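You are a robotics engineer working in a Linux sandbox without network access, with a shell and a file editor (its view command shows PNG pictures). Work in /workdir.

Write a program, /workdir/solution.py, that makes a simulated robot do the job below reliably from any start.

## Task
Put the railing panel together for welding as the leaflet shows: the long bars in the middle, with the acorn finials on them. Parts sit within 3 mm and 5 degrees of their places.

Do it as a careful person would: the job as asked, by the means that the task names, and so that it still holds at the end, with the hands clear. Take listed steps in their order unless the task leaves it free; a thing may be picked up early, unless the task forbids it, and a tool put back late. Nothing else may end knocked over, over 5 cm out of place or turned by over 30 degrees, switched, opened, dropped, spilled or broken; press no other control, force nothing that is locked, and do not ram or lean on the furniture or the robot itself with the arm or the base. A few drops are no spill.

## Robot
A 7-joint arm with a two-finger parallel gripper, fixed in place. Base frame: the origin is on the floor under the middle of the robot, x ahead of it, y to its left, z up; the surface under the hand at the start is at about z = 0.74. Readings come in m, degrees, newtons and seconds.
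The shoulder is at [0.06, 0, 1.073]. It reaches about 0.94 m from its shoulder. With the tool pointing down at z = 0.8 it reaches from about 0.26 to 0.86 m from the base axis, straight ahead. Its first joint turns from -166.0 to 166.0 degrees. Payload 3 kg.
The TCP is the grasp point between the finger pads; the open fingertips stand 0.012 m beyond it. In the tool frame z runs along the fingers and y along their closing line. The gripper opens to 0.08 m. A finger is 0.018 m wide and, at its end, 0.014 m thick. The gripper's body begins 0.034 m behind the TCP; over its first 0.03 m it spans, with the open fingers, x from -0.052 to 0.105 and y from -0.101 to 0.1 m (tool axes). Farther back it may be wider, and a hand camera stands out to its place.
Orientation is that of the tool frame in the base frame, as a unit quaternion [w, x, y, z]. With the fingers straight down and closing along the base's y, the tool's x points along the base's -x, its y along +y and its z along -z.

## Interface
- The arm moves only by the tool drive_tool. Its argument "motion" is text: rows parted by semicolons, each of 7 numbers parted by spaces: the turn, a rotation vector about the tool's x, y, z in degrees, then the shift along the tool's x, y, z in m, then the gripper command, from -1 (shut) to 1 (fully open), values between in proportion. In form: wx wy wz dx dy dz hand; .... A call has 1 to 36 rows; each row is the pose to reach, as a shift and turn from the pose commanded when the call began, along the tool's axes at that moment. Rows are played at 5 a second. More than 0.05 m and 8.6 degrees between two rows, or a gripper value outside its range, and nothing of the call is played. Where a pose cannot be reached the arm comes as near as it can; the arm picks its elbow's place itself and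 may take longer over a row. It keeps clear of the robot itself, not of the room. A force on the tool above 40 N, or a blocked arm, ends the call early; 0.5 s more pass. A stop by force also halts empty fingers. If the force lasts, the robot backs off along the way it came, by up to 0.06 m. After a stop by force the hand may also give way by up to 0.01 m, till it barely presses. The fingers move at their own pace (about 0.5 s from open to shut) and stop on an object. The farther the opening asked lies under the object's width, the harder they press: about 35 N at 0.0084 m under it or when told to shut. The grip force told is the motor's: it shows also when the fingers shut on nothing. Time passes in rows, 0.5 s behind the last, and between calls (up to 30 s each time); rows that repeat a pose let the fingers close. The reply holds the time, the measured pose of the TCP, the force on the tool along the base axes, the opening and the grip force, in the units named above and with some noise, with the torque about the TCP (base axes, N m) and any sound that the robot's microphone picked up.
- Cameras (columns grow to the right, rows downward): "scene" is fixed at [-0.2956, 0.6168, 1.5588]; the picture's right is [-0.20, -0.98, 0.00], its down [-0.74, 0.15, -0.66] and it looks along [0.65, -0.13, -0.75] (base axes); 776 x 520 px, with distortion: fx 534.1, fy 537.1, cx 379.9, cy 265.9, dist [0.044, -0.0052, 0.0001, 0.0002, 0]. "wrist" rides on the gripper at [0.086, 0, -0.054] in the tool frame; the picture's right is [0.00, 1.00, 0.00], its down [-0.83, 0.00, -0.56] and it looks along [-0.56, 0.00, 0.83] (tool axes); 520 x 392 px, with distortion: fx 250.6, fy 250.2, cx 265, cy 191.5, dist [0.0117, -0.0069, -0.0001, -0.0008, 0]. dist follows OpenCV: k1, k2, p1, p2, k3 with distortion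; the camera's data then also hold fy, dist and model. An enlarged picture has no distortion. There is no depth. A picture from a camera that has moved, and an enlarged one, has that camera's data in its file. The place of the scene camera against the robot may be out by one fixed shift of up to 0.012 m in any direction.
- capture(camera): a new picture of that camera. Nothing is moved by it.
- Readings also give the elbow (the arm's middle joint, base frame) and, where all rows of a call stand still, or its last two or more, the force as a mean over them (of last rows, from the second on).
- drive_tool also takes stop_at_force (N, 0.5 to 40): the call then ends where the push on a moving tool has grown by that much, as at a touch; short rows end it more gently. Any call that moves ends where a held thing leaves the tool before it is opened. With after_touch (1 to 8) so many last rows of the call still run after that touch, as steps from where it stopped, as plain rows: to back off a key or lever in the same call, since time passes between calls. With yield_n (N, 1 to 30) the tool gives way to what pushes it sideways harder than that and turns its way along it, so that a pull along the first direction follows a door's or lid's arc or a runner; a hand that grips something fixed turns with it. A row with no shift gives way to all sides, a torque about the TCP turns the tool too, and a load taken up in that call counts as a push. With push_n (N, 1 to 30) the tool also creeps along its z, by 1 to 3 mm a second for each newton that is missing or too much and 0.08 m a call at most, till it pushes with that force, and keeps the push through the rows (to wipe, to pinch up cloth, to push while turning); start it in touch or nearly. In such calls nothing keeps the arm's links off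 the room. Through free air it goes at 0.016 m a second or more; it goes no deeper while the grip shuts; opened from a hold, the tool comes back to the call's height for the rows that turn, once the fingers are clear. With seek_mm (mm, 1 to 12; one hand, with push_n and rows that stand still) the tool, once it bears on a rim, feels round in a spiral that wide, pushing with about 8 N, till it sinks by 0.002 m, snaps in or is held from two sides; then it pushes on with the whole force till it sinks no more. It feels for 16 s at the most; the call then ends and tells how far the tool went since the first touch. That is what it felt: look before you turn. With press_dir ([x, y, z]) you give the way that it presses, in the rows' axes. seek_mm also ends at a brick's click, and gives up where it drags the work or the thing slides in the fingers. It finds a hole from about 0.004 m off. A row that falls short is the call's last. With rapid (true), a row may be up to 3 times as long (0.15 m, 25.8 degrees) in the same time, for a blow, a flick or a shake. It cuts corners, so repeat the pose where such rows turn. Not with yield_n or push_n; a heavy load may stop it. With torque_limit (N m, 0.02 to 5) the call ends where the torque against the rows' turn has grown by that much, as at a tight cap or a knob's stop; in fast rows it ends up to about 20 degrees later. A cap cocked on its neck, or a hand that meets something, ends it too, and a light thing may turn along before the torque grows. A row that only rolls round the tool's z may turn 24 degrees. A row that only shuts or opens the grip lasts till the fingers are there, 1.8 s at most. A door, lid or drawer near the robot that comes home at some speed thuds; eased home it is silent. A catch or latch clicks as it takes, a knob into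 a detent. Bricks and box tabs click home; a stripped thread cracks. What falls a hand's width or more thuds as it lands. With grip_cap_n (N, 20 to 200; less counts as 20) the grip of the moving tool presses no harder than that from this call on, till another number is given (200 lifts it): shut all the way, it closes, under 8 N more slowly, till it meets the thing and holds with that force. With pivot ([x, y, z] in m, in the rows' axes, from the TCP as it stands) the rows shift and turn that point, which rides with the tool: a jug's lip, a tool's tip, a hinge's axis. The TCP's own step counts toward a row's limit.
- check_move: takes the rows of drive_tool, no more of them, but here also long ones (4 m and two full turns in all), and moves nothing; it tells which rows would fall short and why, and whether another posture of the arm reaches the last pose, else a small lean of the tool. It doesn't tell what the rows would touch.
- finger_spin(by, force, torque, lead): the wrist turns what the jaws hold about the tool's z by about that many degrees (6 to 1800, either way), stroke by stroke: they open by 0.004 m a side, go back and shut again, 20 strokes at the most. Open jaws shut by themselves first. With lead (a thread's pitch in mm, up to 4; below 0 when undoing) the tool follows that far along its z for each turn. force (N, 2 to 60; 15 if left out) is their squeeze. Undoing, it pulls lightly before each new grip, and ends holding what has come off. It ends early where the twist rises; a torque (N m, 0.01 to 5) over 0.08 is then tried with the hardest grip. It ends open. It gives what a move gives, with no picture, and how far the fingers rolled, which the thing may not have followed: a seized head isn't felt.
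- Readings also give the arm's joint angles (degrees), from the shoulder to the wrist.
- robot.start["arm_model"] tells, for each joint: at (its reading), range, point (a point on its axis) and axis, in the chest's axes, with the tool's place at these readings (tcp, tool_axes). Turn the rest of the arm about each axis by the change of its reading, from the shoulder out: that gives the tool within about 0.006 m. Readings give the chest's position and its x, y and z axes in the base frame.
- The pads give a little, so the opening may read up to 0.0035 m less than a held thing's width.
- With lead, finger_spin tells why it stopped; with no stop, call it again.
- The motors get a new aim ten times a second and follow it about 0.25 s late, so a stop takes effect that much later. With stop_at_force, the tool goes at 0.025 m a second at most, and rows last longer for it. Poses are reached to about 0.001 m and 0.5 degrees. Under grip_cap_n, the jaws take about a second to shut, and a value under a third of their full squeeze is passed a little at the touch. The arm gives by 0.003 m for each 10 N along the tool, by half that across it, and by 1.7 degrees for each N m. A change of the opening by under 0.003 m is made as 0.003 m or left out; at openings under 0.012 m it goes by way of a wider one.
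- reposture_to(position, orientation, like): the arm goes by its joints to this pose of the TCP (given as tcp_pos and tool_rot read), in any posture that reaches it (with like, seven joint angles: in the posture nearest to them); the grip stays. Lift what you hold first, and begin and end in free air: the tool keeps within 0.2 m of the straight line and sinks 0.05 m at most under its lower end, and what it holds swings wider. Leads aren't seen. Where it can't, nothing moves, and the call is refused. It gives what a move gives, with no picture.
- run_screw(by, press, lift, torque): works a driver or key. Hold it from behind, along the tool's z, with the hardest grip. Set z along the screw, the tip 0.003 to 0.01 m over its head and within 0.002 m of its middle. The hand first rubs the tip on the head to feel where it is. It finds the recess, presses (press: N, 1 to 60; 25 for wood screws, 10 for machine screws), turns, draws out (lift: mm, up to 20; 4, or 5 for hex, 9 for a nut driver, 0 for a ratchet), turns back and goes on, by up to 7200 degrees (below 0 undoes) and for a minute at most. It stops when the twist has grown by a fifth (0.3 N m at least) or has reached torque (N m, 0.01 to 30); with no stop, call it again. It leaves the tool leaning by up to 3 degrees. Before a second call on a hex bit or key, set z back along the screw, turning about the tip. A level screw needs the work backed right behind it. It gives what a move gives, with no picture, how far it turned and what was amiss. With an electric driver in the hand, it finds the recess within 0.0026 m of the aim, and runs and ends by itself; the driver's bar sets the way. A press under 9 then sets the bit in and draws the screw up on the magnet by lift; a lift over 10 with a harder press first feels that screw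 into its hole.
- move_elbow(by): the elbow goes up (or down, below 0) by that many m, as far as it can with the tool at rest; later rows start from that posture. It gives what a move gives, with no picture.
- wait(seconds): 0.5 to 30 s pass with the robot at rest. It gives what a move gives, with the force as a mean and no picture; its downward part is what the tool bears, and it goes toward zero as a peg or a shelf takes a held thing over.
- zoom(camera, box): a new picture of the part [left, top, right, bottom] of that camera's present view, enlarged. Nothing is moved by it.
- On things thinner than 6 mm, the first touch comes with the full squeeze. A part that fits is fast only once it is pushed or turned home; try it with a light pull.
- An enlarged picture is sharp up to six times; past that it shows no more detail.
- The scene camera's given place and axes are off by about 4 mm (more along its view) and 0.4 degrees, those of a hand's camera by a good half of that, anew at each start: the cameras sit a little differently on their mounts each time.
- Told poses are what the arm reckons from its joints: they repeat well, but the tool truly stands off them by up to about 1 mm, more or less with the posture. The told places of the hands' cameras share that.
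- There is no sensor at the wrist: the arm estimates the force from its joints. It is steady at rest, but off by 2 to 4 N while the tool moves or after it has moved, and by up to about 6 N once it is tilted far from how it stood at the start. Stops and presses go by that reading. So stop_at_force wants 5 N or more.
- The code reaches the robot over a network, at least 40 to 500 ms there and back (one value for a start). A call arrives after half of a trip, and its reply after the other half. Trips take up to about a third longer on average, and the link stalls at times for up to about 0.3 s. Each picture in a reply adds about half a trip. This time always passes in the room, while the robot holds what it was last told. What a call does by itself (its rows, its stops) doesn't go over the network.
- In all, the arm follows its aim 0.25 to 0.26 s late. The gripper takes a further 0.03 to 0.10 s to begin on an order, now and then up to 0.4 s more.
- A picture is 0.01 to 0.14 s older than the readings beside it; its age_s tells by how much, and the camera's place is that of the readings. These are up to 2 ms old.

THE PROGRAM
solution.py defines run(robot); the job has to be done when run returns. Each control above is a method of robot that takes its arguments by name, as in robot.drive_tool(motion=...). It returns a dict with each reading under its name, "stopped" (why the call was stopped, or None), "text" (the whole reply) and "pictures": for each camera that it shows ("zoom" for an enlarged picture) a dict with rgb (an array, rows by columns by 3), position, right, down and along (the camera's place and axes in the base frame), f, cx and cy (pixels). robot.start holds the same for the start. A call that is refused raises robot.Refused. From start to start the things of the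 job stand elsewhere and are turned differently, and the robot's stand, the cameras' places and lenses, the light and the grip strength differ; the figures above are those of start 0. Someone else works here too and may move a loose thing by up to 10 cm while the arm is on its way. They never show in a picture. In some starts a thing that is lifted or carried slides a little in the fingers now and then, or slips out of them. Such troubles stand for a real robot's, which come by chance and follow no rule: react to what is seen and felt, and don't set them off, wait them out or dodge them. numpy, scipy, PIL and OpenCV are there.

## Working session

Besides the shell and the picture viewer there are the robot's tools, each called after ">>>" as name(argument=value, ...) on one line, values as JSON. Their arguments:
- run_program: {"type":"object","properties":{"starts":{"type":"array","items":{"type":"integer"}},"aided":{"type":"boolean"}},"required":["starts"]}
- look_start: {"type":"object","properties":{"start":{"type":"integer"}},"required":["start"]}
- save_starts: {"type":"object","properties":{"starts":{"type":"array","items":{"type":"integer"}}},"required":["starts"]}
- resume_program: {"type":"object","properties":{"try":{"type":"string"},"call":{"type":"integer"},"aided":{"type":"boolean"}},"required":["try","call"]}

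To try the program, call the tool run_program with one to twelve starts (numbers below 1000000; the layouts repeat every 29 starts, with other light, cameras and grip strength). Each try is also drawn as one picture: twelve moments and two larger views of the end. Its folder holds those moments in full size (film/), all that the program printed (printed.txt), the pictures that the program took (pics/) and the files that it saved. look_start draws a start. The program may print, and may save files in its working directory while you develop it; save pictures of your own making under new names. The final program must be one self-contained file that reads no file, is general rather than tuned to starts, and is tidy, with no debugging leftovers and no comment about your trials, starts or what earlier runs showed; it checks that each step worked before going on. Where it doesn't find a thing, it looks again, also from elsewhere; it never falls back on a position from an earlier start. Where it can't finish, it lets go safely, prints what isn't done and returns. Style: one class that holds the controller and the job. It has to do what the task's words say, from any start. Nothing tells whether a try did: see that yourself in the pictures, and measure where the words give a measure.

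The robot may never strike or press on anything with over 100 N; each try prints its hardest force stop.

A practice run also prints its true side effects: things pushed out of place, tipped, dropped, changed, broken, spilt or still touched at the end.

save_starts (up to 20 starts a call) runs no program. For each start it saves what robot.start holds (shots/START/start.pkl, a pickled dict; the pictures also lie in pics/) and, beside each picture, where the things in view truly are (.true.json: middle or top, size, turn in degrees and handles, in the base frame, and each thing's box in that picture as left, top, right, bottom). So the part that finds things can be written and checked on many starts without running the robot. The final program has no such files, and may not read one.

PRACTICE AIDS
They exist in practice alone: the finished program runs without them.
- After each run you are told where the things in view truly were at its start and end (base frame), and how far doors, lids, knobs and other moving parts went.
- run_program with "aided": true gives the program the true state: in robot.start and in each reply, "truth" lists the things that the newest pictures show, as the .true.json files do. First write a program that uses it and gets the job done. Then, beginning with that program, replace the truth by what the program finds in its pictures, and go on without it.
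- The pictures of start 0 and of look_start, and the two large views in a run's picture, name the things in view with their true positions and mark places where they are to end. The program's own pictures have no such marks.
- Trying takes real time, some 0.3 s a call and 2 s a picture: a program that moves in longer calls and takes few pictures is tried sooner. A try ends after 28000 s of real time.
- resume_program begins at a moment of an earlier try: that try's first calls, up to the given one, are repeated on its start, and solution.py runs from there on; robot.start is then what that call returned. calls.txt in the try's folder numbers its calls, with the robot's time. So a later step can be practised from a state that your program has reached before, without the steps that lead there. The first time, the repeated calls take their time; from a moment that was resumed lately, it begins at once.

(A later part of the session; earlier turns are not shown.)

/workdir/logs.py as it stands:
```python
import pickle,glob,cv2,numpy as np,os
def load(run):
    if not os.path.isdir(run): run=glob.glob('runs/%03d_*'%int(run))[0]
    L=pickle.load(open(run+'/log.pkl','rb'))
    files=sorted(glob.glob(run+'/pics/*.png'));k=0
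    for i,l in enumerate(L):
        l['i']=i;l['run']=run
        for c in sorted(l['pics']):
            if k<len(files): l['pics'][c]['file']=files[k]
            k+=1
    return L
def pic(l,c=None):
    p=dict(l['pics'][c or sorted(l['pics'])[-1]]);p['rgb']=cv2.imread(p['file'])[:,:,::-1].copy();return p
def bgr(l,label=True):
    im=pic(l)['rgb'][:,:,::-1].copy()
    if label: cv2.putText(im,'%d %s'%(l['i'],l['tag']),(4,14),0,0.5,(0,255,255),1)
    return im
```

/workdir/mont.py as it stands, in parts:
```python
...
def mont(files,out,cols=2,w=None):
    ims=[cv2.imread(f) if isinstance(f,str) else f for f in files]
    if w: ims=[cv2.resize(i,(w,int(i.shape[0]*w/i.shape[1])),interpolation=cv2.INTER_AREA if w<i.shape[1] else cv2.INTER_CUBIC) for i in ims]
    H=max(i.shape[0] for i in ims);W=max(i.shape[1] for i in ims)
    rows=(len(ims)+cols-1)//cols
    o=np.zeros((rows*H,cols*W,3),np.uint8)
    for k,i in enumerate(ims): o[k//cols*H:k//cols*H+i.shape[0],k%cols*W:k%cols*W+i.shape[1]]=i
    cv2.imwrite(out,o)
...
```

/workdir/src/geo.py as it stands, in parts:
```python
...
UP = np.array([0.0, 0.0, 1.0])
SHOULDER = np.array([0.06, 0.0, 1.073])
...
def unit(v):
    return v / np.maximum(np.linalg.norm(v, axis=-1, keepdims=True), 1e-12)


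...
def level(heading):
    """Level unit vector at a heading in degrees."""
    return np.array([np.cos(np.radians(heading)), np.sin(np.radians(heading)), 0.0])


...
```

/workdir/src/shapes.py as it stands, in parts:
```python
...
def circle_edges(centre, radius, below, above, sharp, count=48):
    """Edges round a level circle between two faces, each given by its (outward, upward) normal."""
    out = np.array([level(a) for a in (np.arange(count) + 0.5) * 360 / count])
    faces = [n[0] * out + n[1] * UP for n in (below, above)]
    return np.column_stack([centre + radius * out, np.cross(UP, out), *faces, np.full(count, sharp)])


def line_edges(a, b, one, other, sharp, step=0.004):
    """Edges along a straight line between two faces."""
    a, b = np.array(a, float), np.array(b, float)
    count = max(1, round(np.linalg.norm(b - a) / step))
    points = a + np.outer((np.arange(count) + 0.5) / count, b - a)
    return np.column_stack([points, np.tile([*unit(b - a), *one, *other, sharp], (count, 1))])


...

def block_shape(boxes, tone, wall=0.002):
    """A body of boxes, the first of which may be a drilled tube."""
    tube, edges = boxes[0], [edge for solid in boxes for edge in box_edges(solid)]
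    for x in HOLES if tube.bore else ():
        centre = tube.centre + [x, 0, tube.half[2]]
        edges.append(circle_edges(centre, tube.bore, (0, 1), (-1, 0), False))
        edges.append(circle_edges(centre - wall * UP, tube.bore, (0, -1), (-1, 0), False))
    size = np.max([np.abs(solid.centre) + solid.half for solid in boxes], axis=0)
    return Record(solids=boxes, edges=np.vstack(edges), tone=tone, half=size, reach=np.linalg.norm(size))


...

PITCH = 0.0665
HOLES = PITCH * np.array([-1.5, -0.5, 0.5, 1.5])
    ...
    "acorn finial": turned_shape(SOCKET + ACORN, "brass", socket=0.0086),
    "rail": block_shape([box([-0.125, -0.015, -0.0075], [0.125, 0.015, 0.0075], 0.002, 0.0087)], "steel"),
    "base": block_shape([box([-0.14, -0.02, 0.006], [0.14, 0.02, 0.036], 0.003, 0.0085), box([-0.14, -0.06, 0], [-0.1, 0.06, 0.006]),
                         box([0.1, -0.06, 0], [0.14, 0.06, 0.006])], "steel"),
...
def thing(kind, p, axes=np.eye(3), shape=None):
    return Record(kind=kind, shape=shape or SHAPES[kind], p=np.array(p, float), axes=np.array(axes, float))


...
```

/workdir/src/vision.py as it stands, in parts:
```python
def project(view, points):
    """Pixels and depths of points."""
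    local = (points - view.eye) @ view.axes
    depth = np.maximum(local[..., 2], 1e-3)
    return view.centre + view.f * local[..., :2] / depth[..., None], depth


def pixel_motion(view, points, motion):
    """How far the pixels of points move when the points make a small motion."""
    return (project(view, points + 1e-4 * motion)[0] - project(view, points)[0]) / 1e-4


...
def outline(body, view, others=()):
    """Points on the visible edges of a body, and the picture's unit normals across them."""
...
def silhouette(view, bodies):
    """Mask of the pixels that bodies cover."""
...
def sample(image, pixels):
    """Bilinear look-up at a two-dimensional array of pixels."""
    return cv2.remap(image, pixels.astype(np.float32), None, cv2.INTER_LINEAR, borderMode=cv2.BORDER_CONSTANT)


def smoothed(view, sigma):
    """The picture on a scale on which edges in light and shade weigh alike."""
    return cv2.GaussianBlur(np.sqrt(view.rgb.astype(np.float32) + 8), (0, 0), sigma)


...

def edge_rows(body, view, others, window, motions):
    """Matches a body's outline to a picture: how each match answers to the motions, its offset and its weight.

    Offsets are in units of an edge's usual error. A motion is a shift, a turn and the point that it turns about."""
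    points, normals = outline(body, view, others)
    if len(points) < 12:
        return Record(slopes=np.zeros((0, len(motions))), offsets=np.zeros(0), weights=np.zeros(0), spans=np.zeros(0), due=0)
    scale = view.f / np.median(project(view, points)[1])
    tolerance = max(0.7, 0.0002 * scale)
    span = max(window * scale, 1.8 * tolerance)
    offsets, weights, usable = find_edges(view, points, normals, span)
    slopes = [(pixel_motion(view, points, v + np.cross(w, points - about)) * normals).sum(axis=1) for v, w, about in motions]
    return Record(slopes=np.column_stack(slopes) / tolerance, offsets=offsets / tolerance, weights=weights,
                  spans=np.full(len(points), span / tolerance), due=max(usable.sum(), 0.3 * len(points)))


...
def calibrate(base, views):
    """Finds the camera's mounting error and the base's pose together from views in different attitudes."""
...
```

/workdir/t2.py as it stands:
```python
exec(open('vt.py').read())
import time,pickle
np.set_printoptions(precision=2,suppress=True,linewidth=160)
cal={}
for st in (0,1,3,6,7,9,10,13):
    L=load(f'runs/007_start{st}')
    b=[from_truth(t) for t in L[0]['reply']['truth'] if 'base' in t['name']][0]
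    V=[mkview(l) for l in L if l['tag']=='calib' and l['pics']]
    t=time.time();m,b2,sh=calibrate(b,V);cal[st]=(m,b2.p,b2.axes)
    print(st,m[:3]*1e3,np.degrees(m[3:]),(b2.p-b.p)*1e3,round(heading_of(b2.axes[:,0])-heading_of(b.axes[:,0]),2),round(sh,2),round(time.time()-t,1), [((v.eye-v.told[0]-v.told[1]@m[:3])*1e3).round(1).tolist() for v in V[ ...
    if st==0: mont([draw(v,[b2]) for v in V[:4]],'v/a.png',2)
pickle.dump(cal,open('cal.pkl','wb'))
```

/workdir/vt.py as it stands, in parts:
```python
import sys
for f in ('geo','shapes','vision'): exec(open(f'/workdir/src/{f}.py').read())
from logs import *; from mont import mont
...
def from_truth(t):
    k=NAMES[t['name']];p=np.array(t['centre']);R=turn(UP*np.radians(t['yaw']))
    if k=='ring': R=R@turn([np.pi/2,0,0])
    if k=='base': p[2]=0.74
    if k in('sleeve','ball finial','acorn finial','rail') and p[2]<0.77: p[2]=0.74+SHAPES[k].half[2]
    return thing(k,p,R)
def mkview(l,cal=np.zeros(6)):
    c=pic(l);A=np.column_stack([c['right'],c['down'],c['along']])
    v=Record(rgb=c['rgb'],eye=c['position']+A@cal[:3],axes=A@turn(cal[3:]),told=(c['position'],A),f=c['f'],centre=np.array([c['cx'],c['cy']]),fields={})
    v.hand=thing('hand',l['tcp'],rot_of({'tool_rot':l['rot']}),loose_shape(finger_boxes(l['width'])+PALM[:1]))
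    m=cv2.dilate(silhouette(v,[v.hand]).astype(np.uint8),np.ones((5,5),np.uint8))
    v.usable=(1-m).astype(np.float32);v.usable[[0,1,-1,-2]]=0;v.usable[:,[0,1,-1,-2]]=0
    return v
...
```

View /workdir/v/a.png

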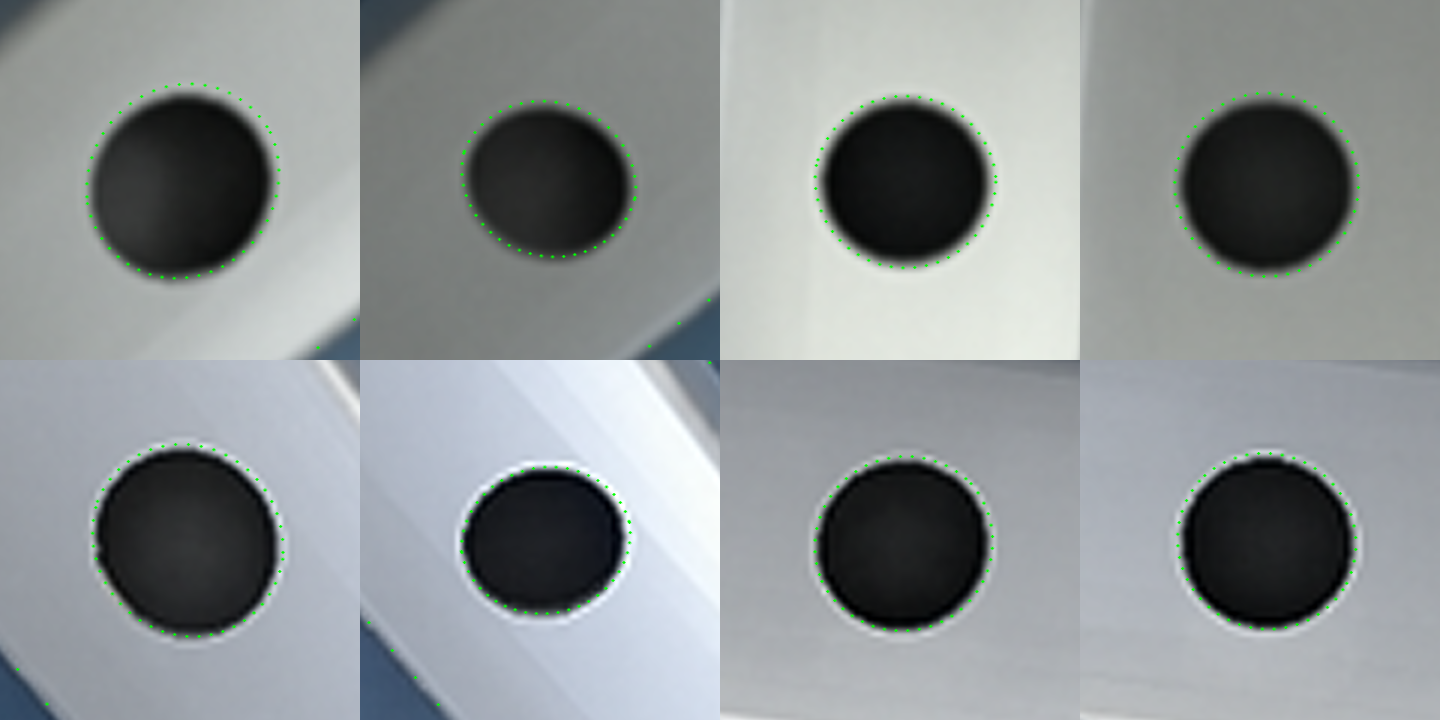

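```bash
cd /workdir && cat > t3.py <<'E'
exec(open('vt.py').read())
np.set_printoptions(precision=2,suppress=True,linewidth=160)
def find_edges(view, points, normals, window):
    if "smooth" not in view.fields:
        view.fields["smooth"] = smoothed(view, 0.9)
        view.fields["linear"] = cv2.GaussianBlur((view.rgb.astype(np.float32)/255)**GAM,(0,0),0.9)
    pixels = project(view, points)[0]
    steps = np.arange(-np.ceil(window) - 3, np.ceil(window) + 3.1, 0.5)
    line = pixels[:, None] + steps[:, None] * normals[:, None]
    along = np.column_stack([-normals[:, 1], normals[:, 0]])[:, None]
    def str_(im):
        colours = np.mean([sample(im, line + k * along) for k in (-1.5, 0, 1.5)], axis=0)
        return np.linalg.norm(colours[:, 2:] - colours[:, :-2], axis=2)
    strength=str_(view.fields["smooth"]);lin=str_(view.fields['linear']);steps=steps[1:-1]
    left, middle, right = lin[:, :-2], lin[:, 1:-1], lin[:, 2:]
    s=strength[:,1:-1]
    clear = s ** 2 / (s ** 2 + 0.2 ** 2)
    merit = ((middle >= left) & (middle > right)) * clear * s ** 0.25 * np.exp(-(steps[1:-1] / window) ** 2)
    row, best = np.arange(len(points)), merit.argmax(axis=1)
    a, b, c = left[row, best], middle[row, best], right[row, best]
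    offsets = steps[1:-1][best] + 0.25 * np.clip((c - a) / np.maximum(2 * b - a - c, 1e-6), -1, 1)
    usable = (sample(view.usable, line[:, [0, -1]]) > 0.99).all(axis=1)
    return offsets, clear[row, best] * (merit[row, best] > 0) * usable, usable
SH=SHAPES['base']
for GAM in (1,2.2):
  for st in (0,3,6,9,10,13):
    L=load(f'runs/007_start{st}')
    b=[from_truth(t) for t in L[0]['reply']['truth'] if 'base' in t['name']][0]
    V=[mkview(l) for l in L if l['tag']=='calib' and l['pics']]
    SHAPES['base']=Record(solids=SH.solids,edges=SH.edges[:-384],reach=SH.reach)
    m,b2,sh=calibrate(b,V)
    out=[]
    for x in HOLES:
        sp=Record(solids=SH.solids,edges=circle_edges(np.array([x,0,.036]),.0082,(0,1),(0,1),True,64),reach=.16)
        h,s=fit(thing('h',b2.p,b2.axes,sp),V,(),[(b2.axes[:,0],.002),(b2.axes[:,1],.002),(UP,.002)],window=.0015)
        out.append((h.p-b2.p)@b2.axes*1e3+[x*1e3,0,0])
        r=[]
        for v in V:
            P,N=outline(h,v)
            if len(P)<10: continue
            o,w,u=find_edges(v,P,N,3);k=(pixel_motion(v,P,unit(P-h.p-h.axes@[x,0,.036]))*N).sum(1)
            r+=list((o/k)[w>.5])
        out[-1]=np.append(out[-1],8.2+np.median(r)*1e3)
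    print(GAM,st,round(sh,2),np.array(out)[:,[0,2,3]].T.ravel(),m[:3]*1e3)
    def edge(a,bb,n,d):
        sp=Record(solids=SH.solids,edges=line_edges(a,bb,UP,n,True,.001),reach=.16)
        h,s=fit(thing('h',b2.p,b2.axes,sp),V,(),[(b2.axes@n,.002),(UP,.002)],window=.002)
        return ((h.p-b2.p)@b2.axes*1e3)[[d,2]]*[n[d],1]
    print('      ends',np.mean([edge([s*.14,-.015,.036],[s*.14,.015,.036],np.array([s,0,0]),0) for s in(-1,1)],0),'feet',np.mean([edge([s*.105,t*.06,.006],[s*.135,t*.06,.006],np.array([0,t,0]),1) for s in(-1,1) for t in(-1,1)],0))
E
python t3.py
```

```text
1 0 0.74 [-98.96 -32.76  33.36  99.92   0.42  -1.08  -1.05  -0.86   7.92   7.82   7.81   7.85] [2.03 1.79 3.89]
      ends [-0.01  0.71] feet [-0.25  0.1 ]
1 3 0.81 [-99.85 -33.29  33.    99.03  -1.32  -1.59  -1.14  -0.16   7.71   7.9    7.9    8.01] [ 0.49 -0.75 -0.51]
      ends [-0.15  0.6 ] feet [-0.04 -0.2 ]
1 6 0.79 [-99.01 -32.78  33.4   99.89  -0.03  -1.35  -1.71  -0.06   7.94   7.77   7.77   7.73] [ 1.48  0.99 -1.64]
      ends [0.16 0.49] feet [-0.07 -0.  ]
1 9 0.8 [-99.68 -33.28  32.8   98.97  -0.76  -0.93  -0.89  -0.1    7.81   7.88   7.87   7.93] [ 1.17 -1.64 -1.28]
      ends [-0.01  0.54] feet [-0.23  0.15]
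1 10 0.84 [-99.42 -33.24  32.97  99.1   -0.4   -0.95  -0.8   -0.09   7.92   7.94   7.97   7.98] [-0.31 -0.24 -0.4 ]
      ends [-0.12  0.62] feet [-0.22 -0.07]
1 13 0.81 [-98.86 -32.85  33.27  99.63   0.25  -0.5   -0.93  -0.42   8.04   7.93   7.97   7.91] [ 0.44 -0.44 -1.13]
      ends [0.25 0.23] feet [-0.21 -0.07]
2.2 0 0.65 [-99.05 -32.83  33.23  99.36  -0.11   0.15   0.14   0.21   8.08   8.     7.97   7.95] [1.73 2.88 3.68]
      ends [ 0.55 -0.16] feet [-0.37  0.01]
2.2 3 0.76 [-99.37 -33.31  32.76  98.7   -0.14  -0.25  -0.03   0.26   7.95   8.     8.01   8.06] [ 0.24 -0.21 -0.45]
      ends [-0.18  0.63] feet [-0.12 -0.22]
2.2 6 0.69 [-98.48 -32.57  33.39  99.41   0.72   0.35   0.07   0.01   8.05   7.97   8.     7.92] [ 1.41  1.77 -1.64]
      ends [0.45 0.1 ] feet [-0.21  0.1 ]
2.2 9 0.77 [-99.23 -33.16  32.77  98.79   0.17   0.28   0.34   0.54   8.     7.99   7.97   8.03] [ 1.16 -1.16 -1.36]
      ends [-0.12  0.79] feet [-0.32  0.34]
2.2 10 0.81 [-99.15 -33.03  33.12  99.23   0.04  -0.15  -0.06   0.16   8.02   8.     8.03   8.03] [-0.34  0.22 -0.64]
      ends [-0.04  0.72] feet [-0.26  0.09]
2.2 13 0.73 [-98.6  -32.7   33.27  99.38   0.62   0.37   0.18   0.1    8.05   8.     7.99   8.  ] [ 0.15 -0.05 -1.05]
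      ends [0.43 0.01] feet [-0.32  0.15]
```

```bash
cd /workdir && python - <<'E'
s=open('/workdir/src/shapes.py').read()
s=s.replace('''def block_shape(boxes, tone, wall=0.002):''','''def block_shape(boxes, tone):''')
s=s.replace('''        centre = tube.centre + [x, 0, tube.half[2]]
        edges.append(circle_edges(centre, tube.bore, (0, 1), (-1, 0), False))
        edges.append(circle_edges(centre - wall * UP, tube.bore, (0, -1), (-1, 0), False))
''','''        for side in (-1, 1):
            edges.append(circle_edges(tube.centre + [x, 0, side * tube.half[2]], tube.bore, (0, side), (0, side), True))
''')
s=s.replace('PITCH = 0.0665','PITCH = 0.066').replace('0.003, 0.0085)','0.003, 0.008)').replace('0.002, 0.0087)','0.002, 0.0085)')
open('/workdir/src/shapes.py','w').write(s)
s=open('/workdir/src/vision.py').read()
i=s.index('def find_edges');j=s.index('def edge_rows')
s=s[:i]+'''def find_edges(view, points, normals, window):
    """For each outline point, the offset in pixels to the picture's nearest clear edge, its weight, and if it is in view.

    An edge is put where the light itself changes fastest, since blur moves it on any other scale."""
    if "light" not in view.fields:
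        view.fields["even"] = smoothed(view, 0.9)
        view.fields["light"] = cv2.GaussianBlur((view.rgb.astype(np.float32) / 255) ** 2.2, (0, 0), 0.9)
    steps = np.arange(-np.ceil(window) - 2.5, np.ceil(window) + 2.6, 0.5)
    line = project(view, points)[0][:, None] + steps[:, None] * normals[:, None]
    along = np.column_stack([-normals[:, 1], normals[:, 0]])[:, None]
    profiles = [np.mean([sample(view.fields[name], line + k * along) for k in (-1.5, 0, 1.5)], axis=0) for name in ("even", "light")]
    strength, change = (np.linalg.norm(colours[:, 2:] - colours[:, :-2], axis=2) for colours in profiles)
    left, middle, right, strength, steps = change[:, :-2], change[:, 1:-1], change[:, 2:], strength[:, 1:-1], steps[2:-2]
    clear = strength ** 2 / (strength ** 2 + 0.2 ** 2)
    merit = ((middle >= left) & (middle > right)) * clear * strength ** 0.25 * np.exp(-(steps / window) ** 2)
    row, best = np.arange(len(points)), merit.argmax(axis=1)
    a, b, c = left[row, best], middle[row, best], right[row, best]
    offsets = steps[best] + 0.25 * np.clip((c - a) / np.maximum(2 * b - a - c, 1e-9), -1, 1)
    usable = (sample(view.usable, line[:, [0, -1]]) > 0.99).all(axis=1)
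    return offsets, clear[row, best] * (merit[row, best] > 0) * usable, usable


'''+s[j:]
open('/workdir/src/vision.py','w').write(s)
E
python t2.py | cut -c1-80
cat > t4.py <<'E'
exec(open('vt.py').read())
import pickle
cal=pickle.load(open('cal.pkl','rb'))
ims=[]
for st,idx in ((10,(5,7,9,11,13,17)),):
    L=load(f'runs/007_start{st}')
    mont([bgr(L[i]) for i in idx],'v/a.png',3)
E
python t4.py
```

```text
0 [2.07 1.62 3.9 ] [-0.17  0.01  0.1 ] [-0.15  0.06 -0.01] 0.0 0.78 2.3 [[-0.2, 
1 [1.98 0.27 4.17] [-0.1   0.02 -0.18] [ 0.24 -1.06 -0.  ] 0.17 0.8 2.2 [[-0.1, 
3 [-0.03 -0.46 -0.5 ] [ 0.21  0.26 -0.08] [ 0.65  0.24 -0.03] 0.35 0.86 2.2 [[0.
6 [ 0.96  1.11 -1.68] [0.01 0.16 0.03] [ 0.47 -1.52  0.01] -0.08 0.82 2.2 [[-0.0
7 [4.25 0.81 2.92] [-0.07  0.02 -0.02] [-0.53  0.25 -0.09] -0.19 0.83 2.3 [[0.1,
9 [ 1.66 -1.95 -1.21] [-0.07 -0.15 -0.03] [-1.21 -0.66 -0.19] -0.17 0.86 2.3 [[0
10 [-0.08  0.03 -0.25] [ 0.    0.05 -0.  ] [ 0.3   0.96 -0.08] -0.08 0.88 2.3 [[
13 [ 0.2  -0.55 -1.08] [ 0.08 -0.21  0.01] [-0.86  0.16 -0.12] 0.49 0.84 2.3 [[-
```

View /workdir/v/a.png

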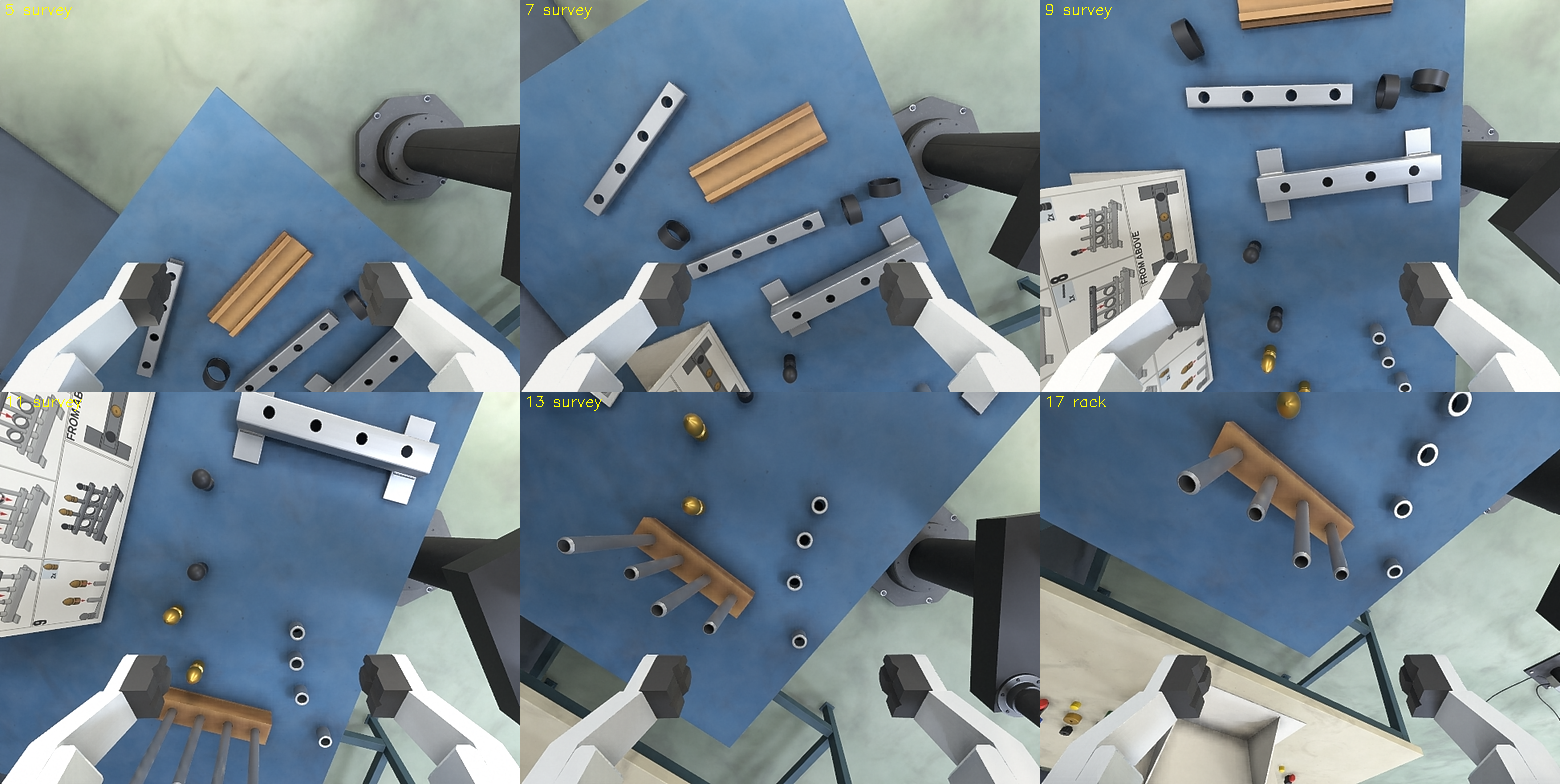

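```bash
cd /workdir && cat >> vt.py <<'E'
import pickle,time
np.set_printoptions(precision=2,suppress=True,linewidth=180)
CAL=pickle.load(open('/workdir/cal.pkl','rb'))
def survey_views(st,tags=('survey',),cal=True):
    L=load(f'runs/007_start{st}')
    T={}
    for l in L:
        for t in l['reply'].get('truth',[]): T[(t['name'],tuple(np.round(t['centre'],2)))]=t
    return [mkview(l,CAL[st][0] if cal else np.zeros(6)) for l in L if l['pics'] and l['tag'] in tags],[from_truth(t) for t in T.values()]
def onplane(v,u,z):
    d=v.axes@[*((np.array(u)-v.centre)/v.f),1];return v.eye+d*(z-v.eye[2])/d[2]
E
cat > t4.py <<'E'
exec(open('vt.py').read())
ims=[]
for st in CAL:
    V,T=survey_views(st)
    row=[]
    for v in V[4:5]:
        f=cv2.GaussianBlur(v.rgb.astype(np.float32),(0,0),.8)+4
        fing=(v.usable<.5)&(f.min(2)>100)&(f.max(2)<250)
        w=np.median(f[fing],0)
        br=np.log(f[...,2]/f[...,0]);gm=np.log(f[...,1]**2/f[...,0]/f[...,2])
        tab=(br>.3)&(v.usable>.5)
        print(st,'finger',w,np.log(w[2]/w[0]).round(2),'table',np.percentile(br[tab],[5,25,50,75,95]),np.percentile(gm[tab],[5,50,95]))
        for k in ('base','rail','sleeve','ring','ball finial','acorn finial','long bar'):
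            vals=[];lum=[]
            for u in V:
                m=cv2.erode(silhouette(u,[t for t in T if t.kind==k]).astype(np.uint8),np.ones((3,3)))*(u.usable>.5)>0
                g=cv2.GaussianBlur(u.rgb.astype(np.float32),(0,0),.8)[m]+4
                vals+=list(np.log(g[:,2]/g[:,0]));lum+=list(g[:,1])
            if len(vals) and st in(0,7,10): print('   ',k,np.percentile(vals,[5,50,80,95]),np.percentile(lum,[5,50,90]).round())
        ims+=[v.rgb[:,:,::-1],cv2.applyColorMap(np.clip((br-np.log(w[2]/w[0]))*200+60,0,255).astype(np.uint8),cv2.COLORMAP_JET)]
mont(ims,'v/a.png',4,480)
E
python t4.py
```

```text
0 finger [160.57 164.29 157.32] -0.02 table [0.41 0.46 0.5  0.54 0.59] [0.09 0.12 0.15]
    base [-0.02  0.    0.03  0.11] [ 75. 130. 197.]
    rail [-0.02 -0.    0.06  0.24] [ 57. 161. 212.]
    sleeve [-0.03  0.06  0.21  0.31] [ 22.  74. 129.]
    ring [-0.01  0.04  0.18  0.37] [36. 60. 86.]
    ball finial [0.02 0.14 0.28 0.46] [24. 39. 55.]
    acorn finial [-1.03 -0.67  0.02  0.11] [ 39.  74. 129.]
    long bar [-0.67  0.09  0.13  0.2 ] [58. 77. 84.]
1 finger [162.13 162.06 156.24] -0.04 table [0.4  0.45 0.49 0.52 0.56] [0.03 0.07 0.1 ]
3 finger [144.74 155.95 157.54] 0.08 table [0.46 0.55 0.59 0.63 0.69] [0.01 0.05 0.08]
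6 finger [183.86 188.75 181.27] -0.01 table [0.43 0.48 0.51 0.55 0.59] [0.03 0.07 0.09]
7 finger [191.28 190.76 182.78] -0.05 table [0.41 0.49 0.53 0.56 0.61] [0.01 0.05 0.1 ]
    base [-0.02  0.02  0.04  0.16] [ 66. 158. 232.]
    rail [-0.06 -0.01  0.03  0.16] [ 67. 182. 224.]
    sleeve [-0.01  0.08  0.28  0.42] [ 26.  86. 154.]
    ring [-0.11 -0.02  0.06  0.18] [ 49.  82. 127.]
    ball finial [0.04 0.15 0.29 0.47] [32. 49. 67.]
    acorn finial [-0.96 -0.76 -0.42 -0.12] [ 63.  96. 157.]
    long bar [-0.63  0.08  0.15  0.23] [47. 80. 92.]
9 finger [184.64 187.87 186.75] 0.01 table [0.44 0.5  0.53 0.57 0.63] [0.04 0.07 0.12]
10 finger [183.97 192.93 189.32] 0.03 table [0.46 0.53 0.56 0.59 0.63] [0.02 0.06 0.08]
    base [0.02 0.07 0.12 0.25] [ 81. 174. 240.]
    rail [0.04 0.06 0.14 0.33] [ 50. 157. 211.]
    sleeve [0.02 0.15 0.31 0.42] [ 12.  99. 180.]
    ring [0.04 0.13 0.23 0.39] [ 34.  67. 100.]
    ball finial [0.04 0.14 0.29 0.52] [31. 58. 79.]
    acorn finial [-0.96 -0.75 -0.46 -0.1 ] [ 65. 102. 185.]
    long bar [-0.59  0.12  0.16  0.23] [ 69.  99. 118.]
13 finger [169.02 167.42 157.93] -0.07 table [0.36 0.42 0.45 0.48 0.53] [0.03 0.07 0.12]
```

View /workdir/v/a.png

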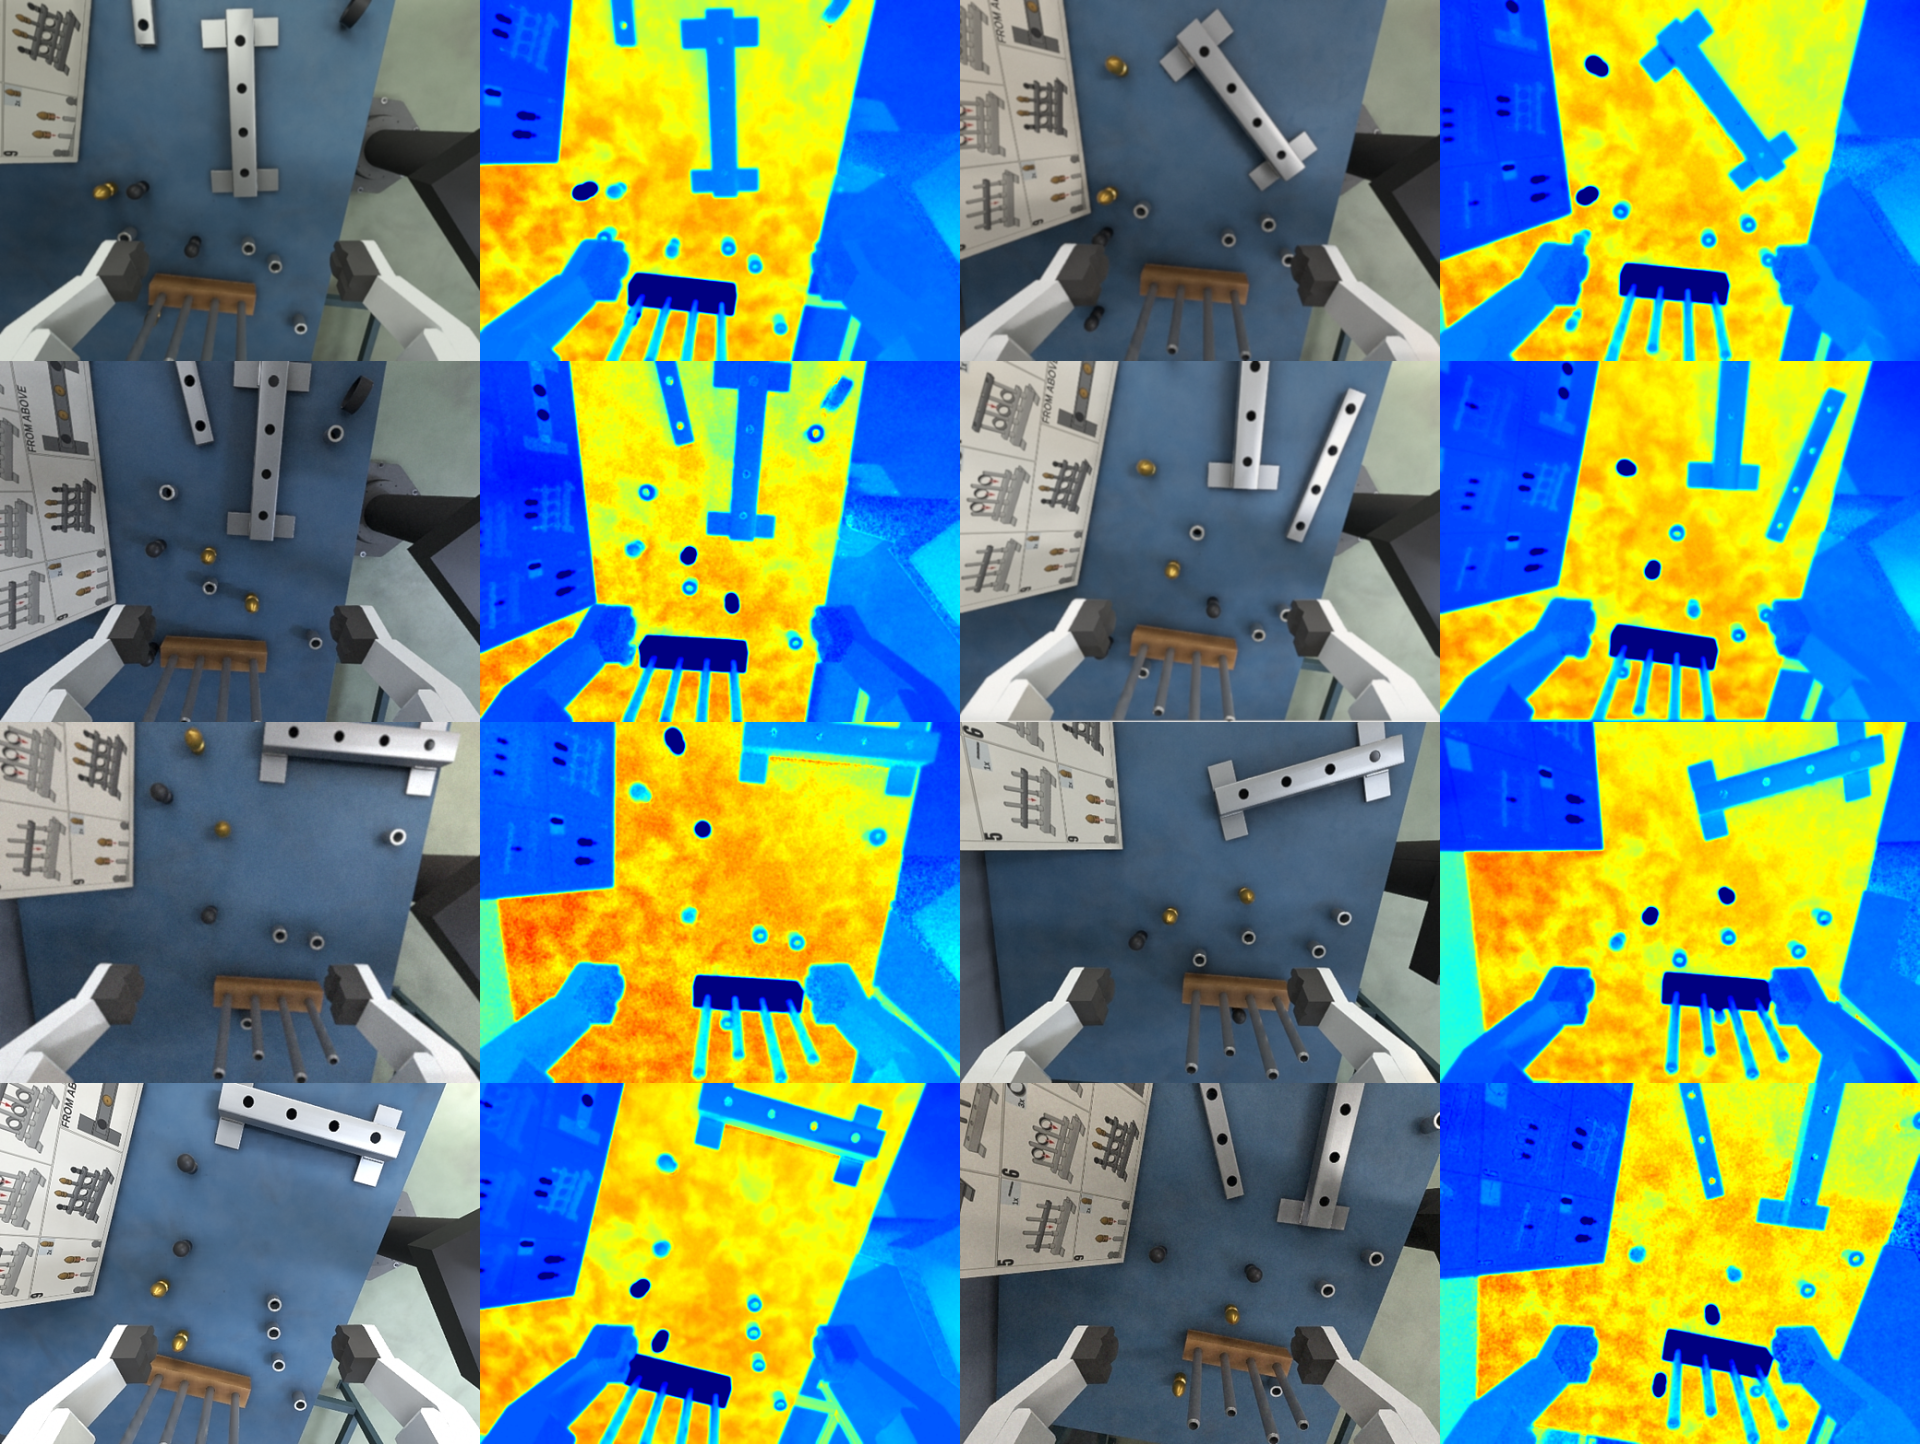

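```bash
cd /workdir && cat > src/detect.py <<'E'


CELL, CELLS = 0.003, 800
CORNER = SHOULDER[:2] - CELL * CELLS / 2


def blueness(view):
    if "blue" not in view.fields:
        rgb = cv2.GaussianBlur(view.rgb.astype(np.float32), (0, 0), 0.8) + 4
        view.fields["blue"] = np.log(rgb[..., 2] / rgb[..., 0])
    return view.fields["blue"]


def table_colour(views):
    values = np.concatenate([blueness(view)[::4, ::4].ravel() for view in views])
    return float(np.median(values[values > 0.33]))


def from_above(view, image, z):
    """A picture as it falls on the level plane at a height, on the plan's grid."""
    lens = np.array([[view.f, 0, view.centre[0]], [0, view.f, view.centre[1]], [0, 0, 1]])
    plane = view.axes.T @ np.column_stack([CELL * level(0), CELL * level(90), np.append(CORNER, z) - view.eye])
    flat = cv2.warpPerspective(image.astype(np.float32), lens @ plane, (CELLS, CELLS), flags=cv2.WARP_INVERSE_MAP | cv2.INTER_LINEAR)
    steps = np.arange(CELLS, dtype=np.float32)
    return flat * (plane[2, 0] * steps + plane[2, 1] * steps[:, None] + plane[2, 2] > 0.05)
E
sed -i "s/('geo','shapes','vision')/('geo','shapes','vision','detect')/" vt.py
cat > t4.py <<'E'
exec(open('vt.py').read())
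ims=[]
for st in (0,3,9,10):
    V,T=survey_views(st);b=table_colour(V)
    bare=np.max([from_above(v,np.clip((blueness(v)-b+.2)/.1+.5,0,1)*v.usable,.745) for v in V],0)
    seen=np.sum([from_above(v,v.usable,.745)>.99 for v in V],0)
    im=np.dstack([bare*255,(1-bare)*(seen>0)*200,np.minimum(seen,5)*40]).astype(np.uint8)
    ys,xs=np.nonzero(cv2.erode((bare>.5).astype(np.uint8),np.ones((15,15))));im=im[max(0,ys.min()-20):ys.max()+20,xs.min()-20:xs.max()+20][::-1]
    ims.append(cv2.resize(im,None,fx=1.6,fy=1.6))
mont(ims,'v/a.png',2)
V,T=survey_views(10,('survey','rack'))
for k,u in ((2,(170,168)),(2,(288,102)),(2,(308,138)),(2,(190,202)),(3,(145,170)),(4,(103,230))): print(onplane(V[k],u,.742)*1e3)
E
python t4.py
```

```text
[765.51 209.96 742.  ]
[611.42  54.48 742.  ]
[563.44  97.36 742.  ]
[720.42 256.87 742.  ]
[667.21 487.72 742.  ]
[388.97 801.67 742.  ]
```

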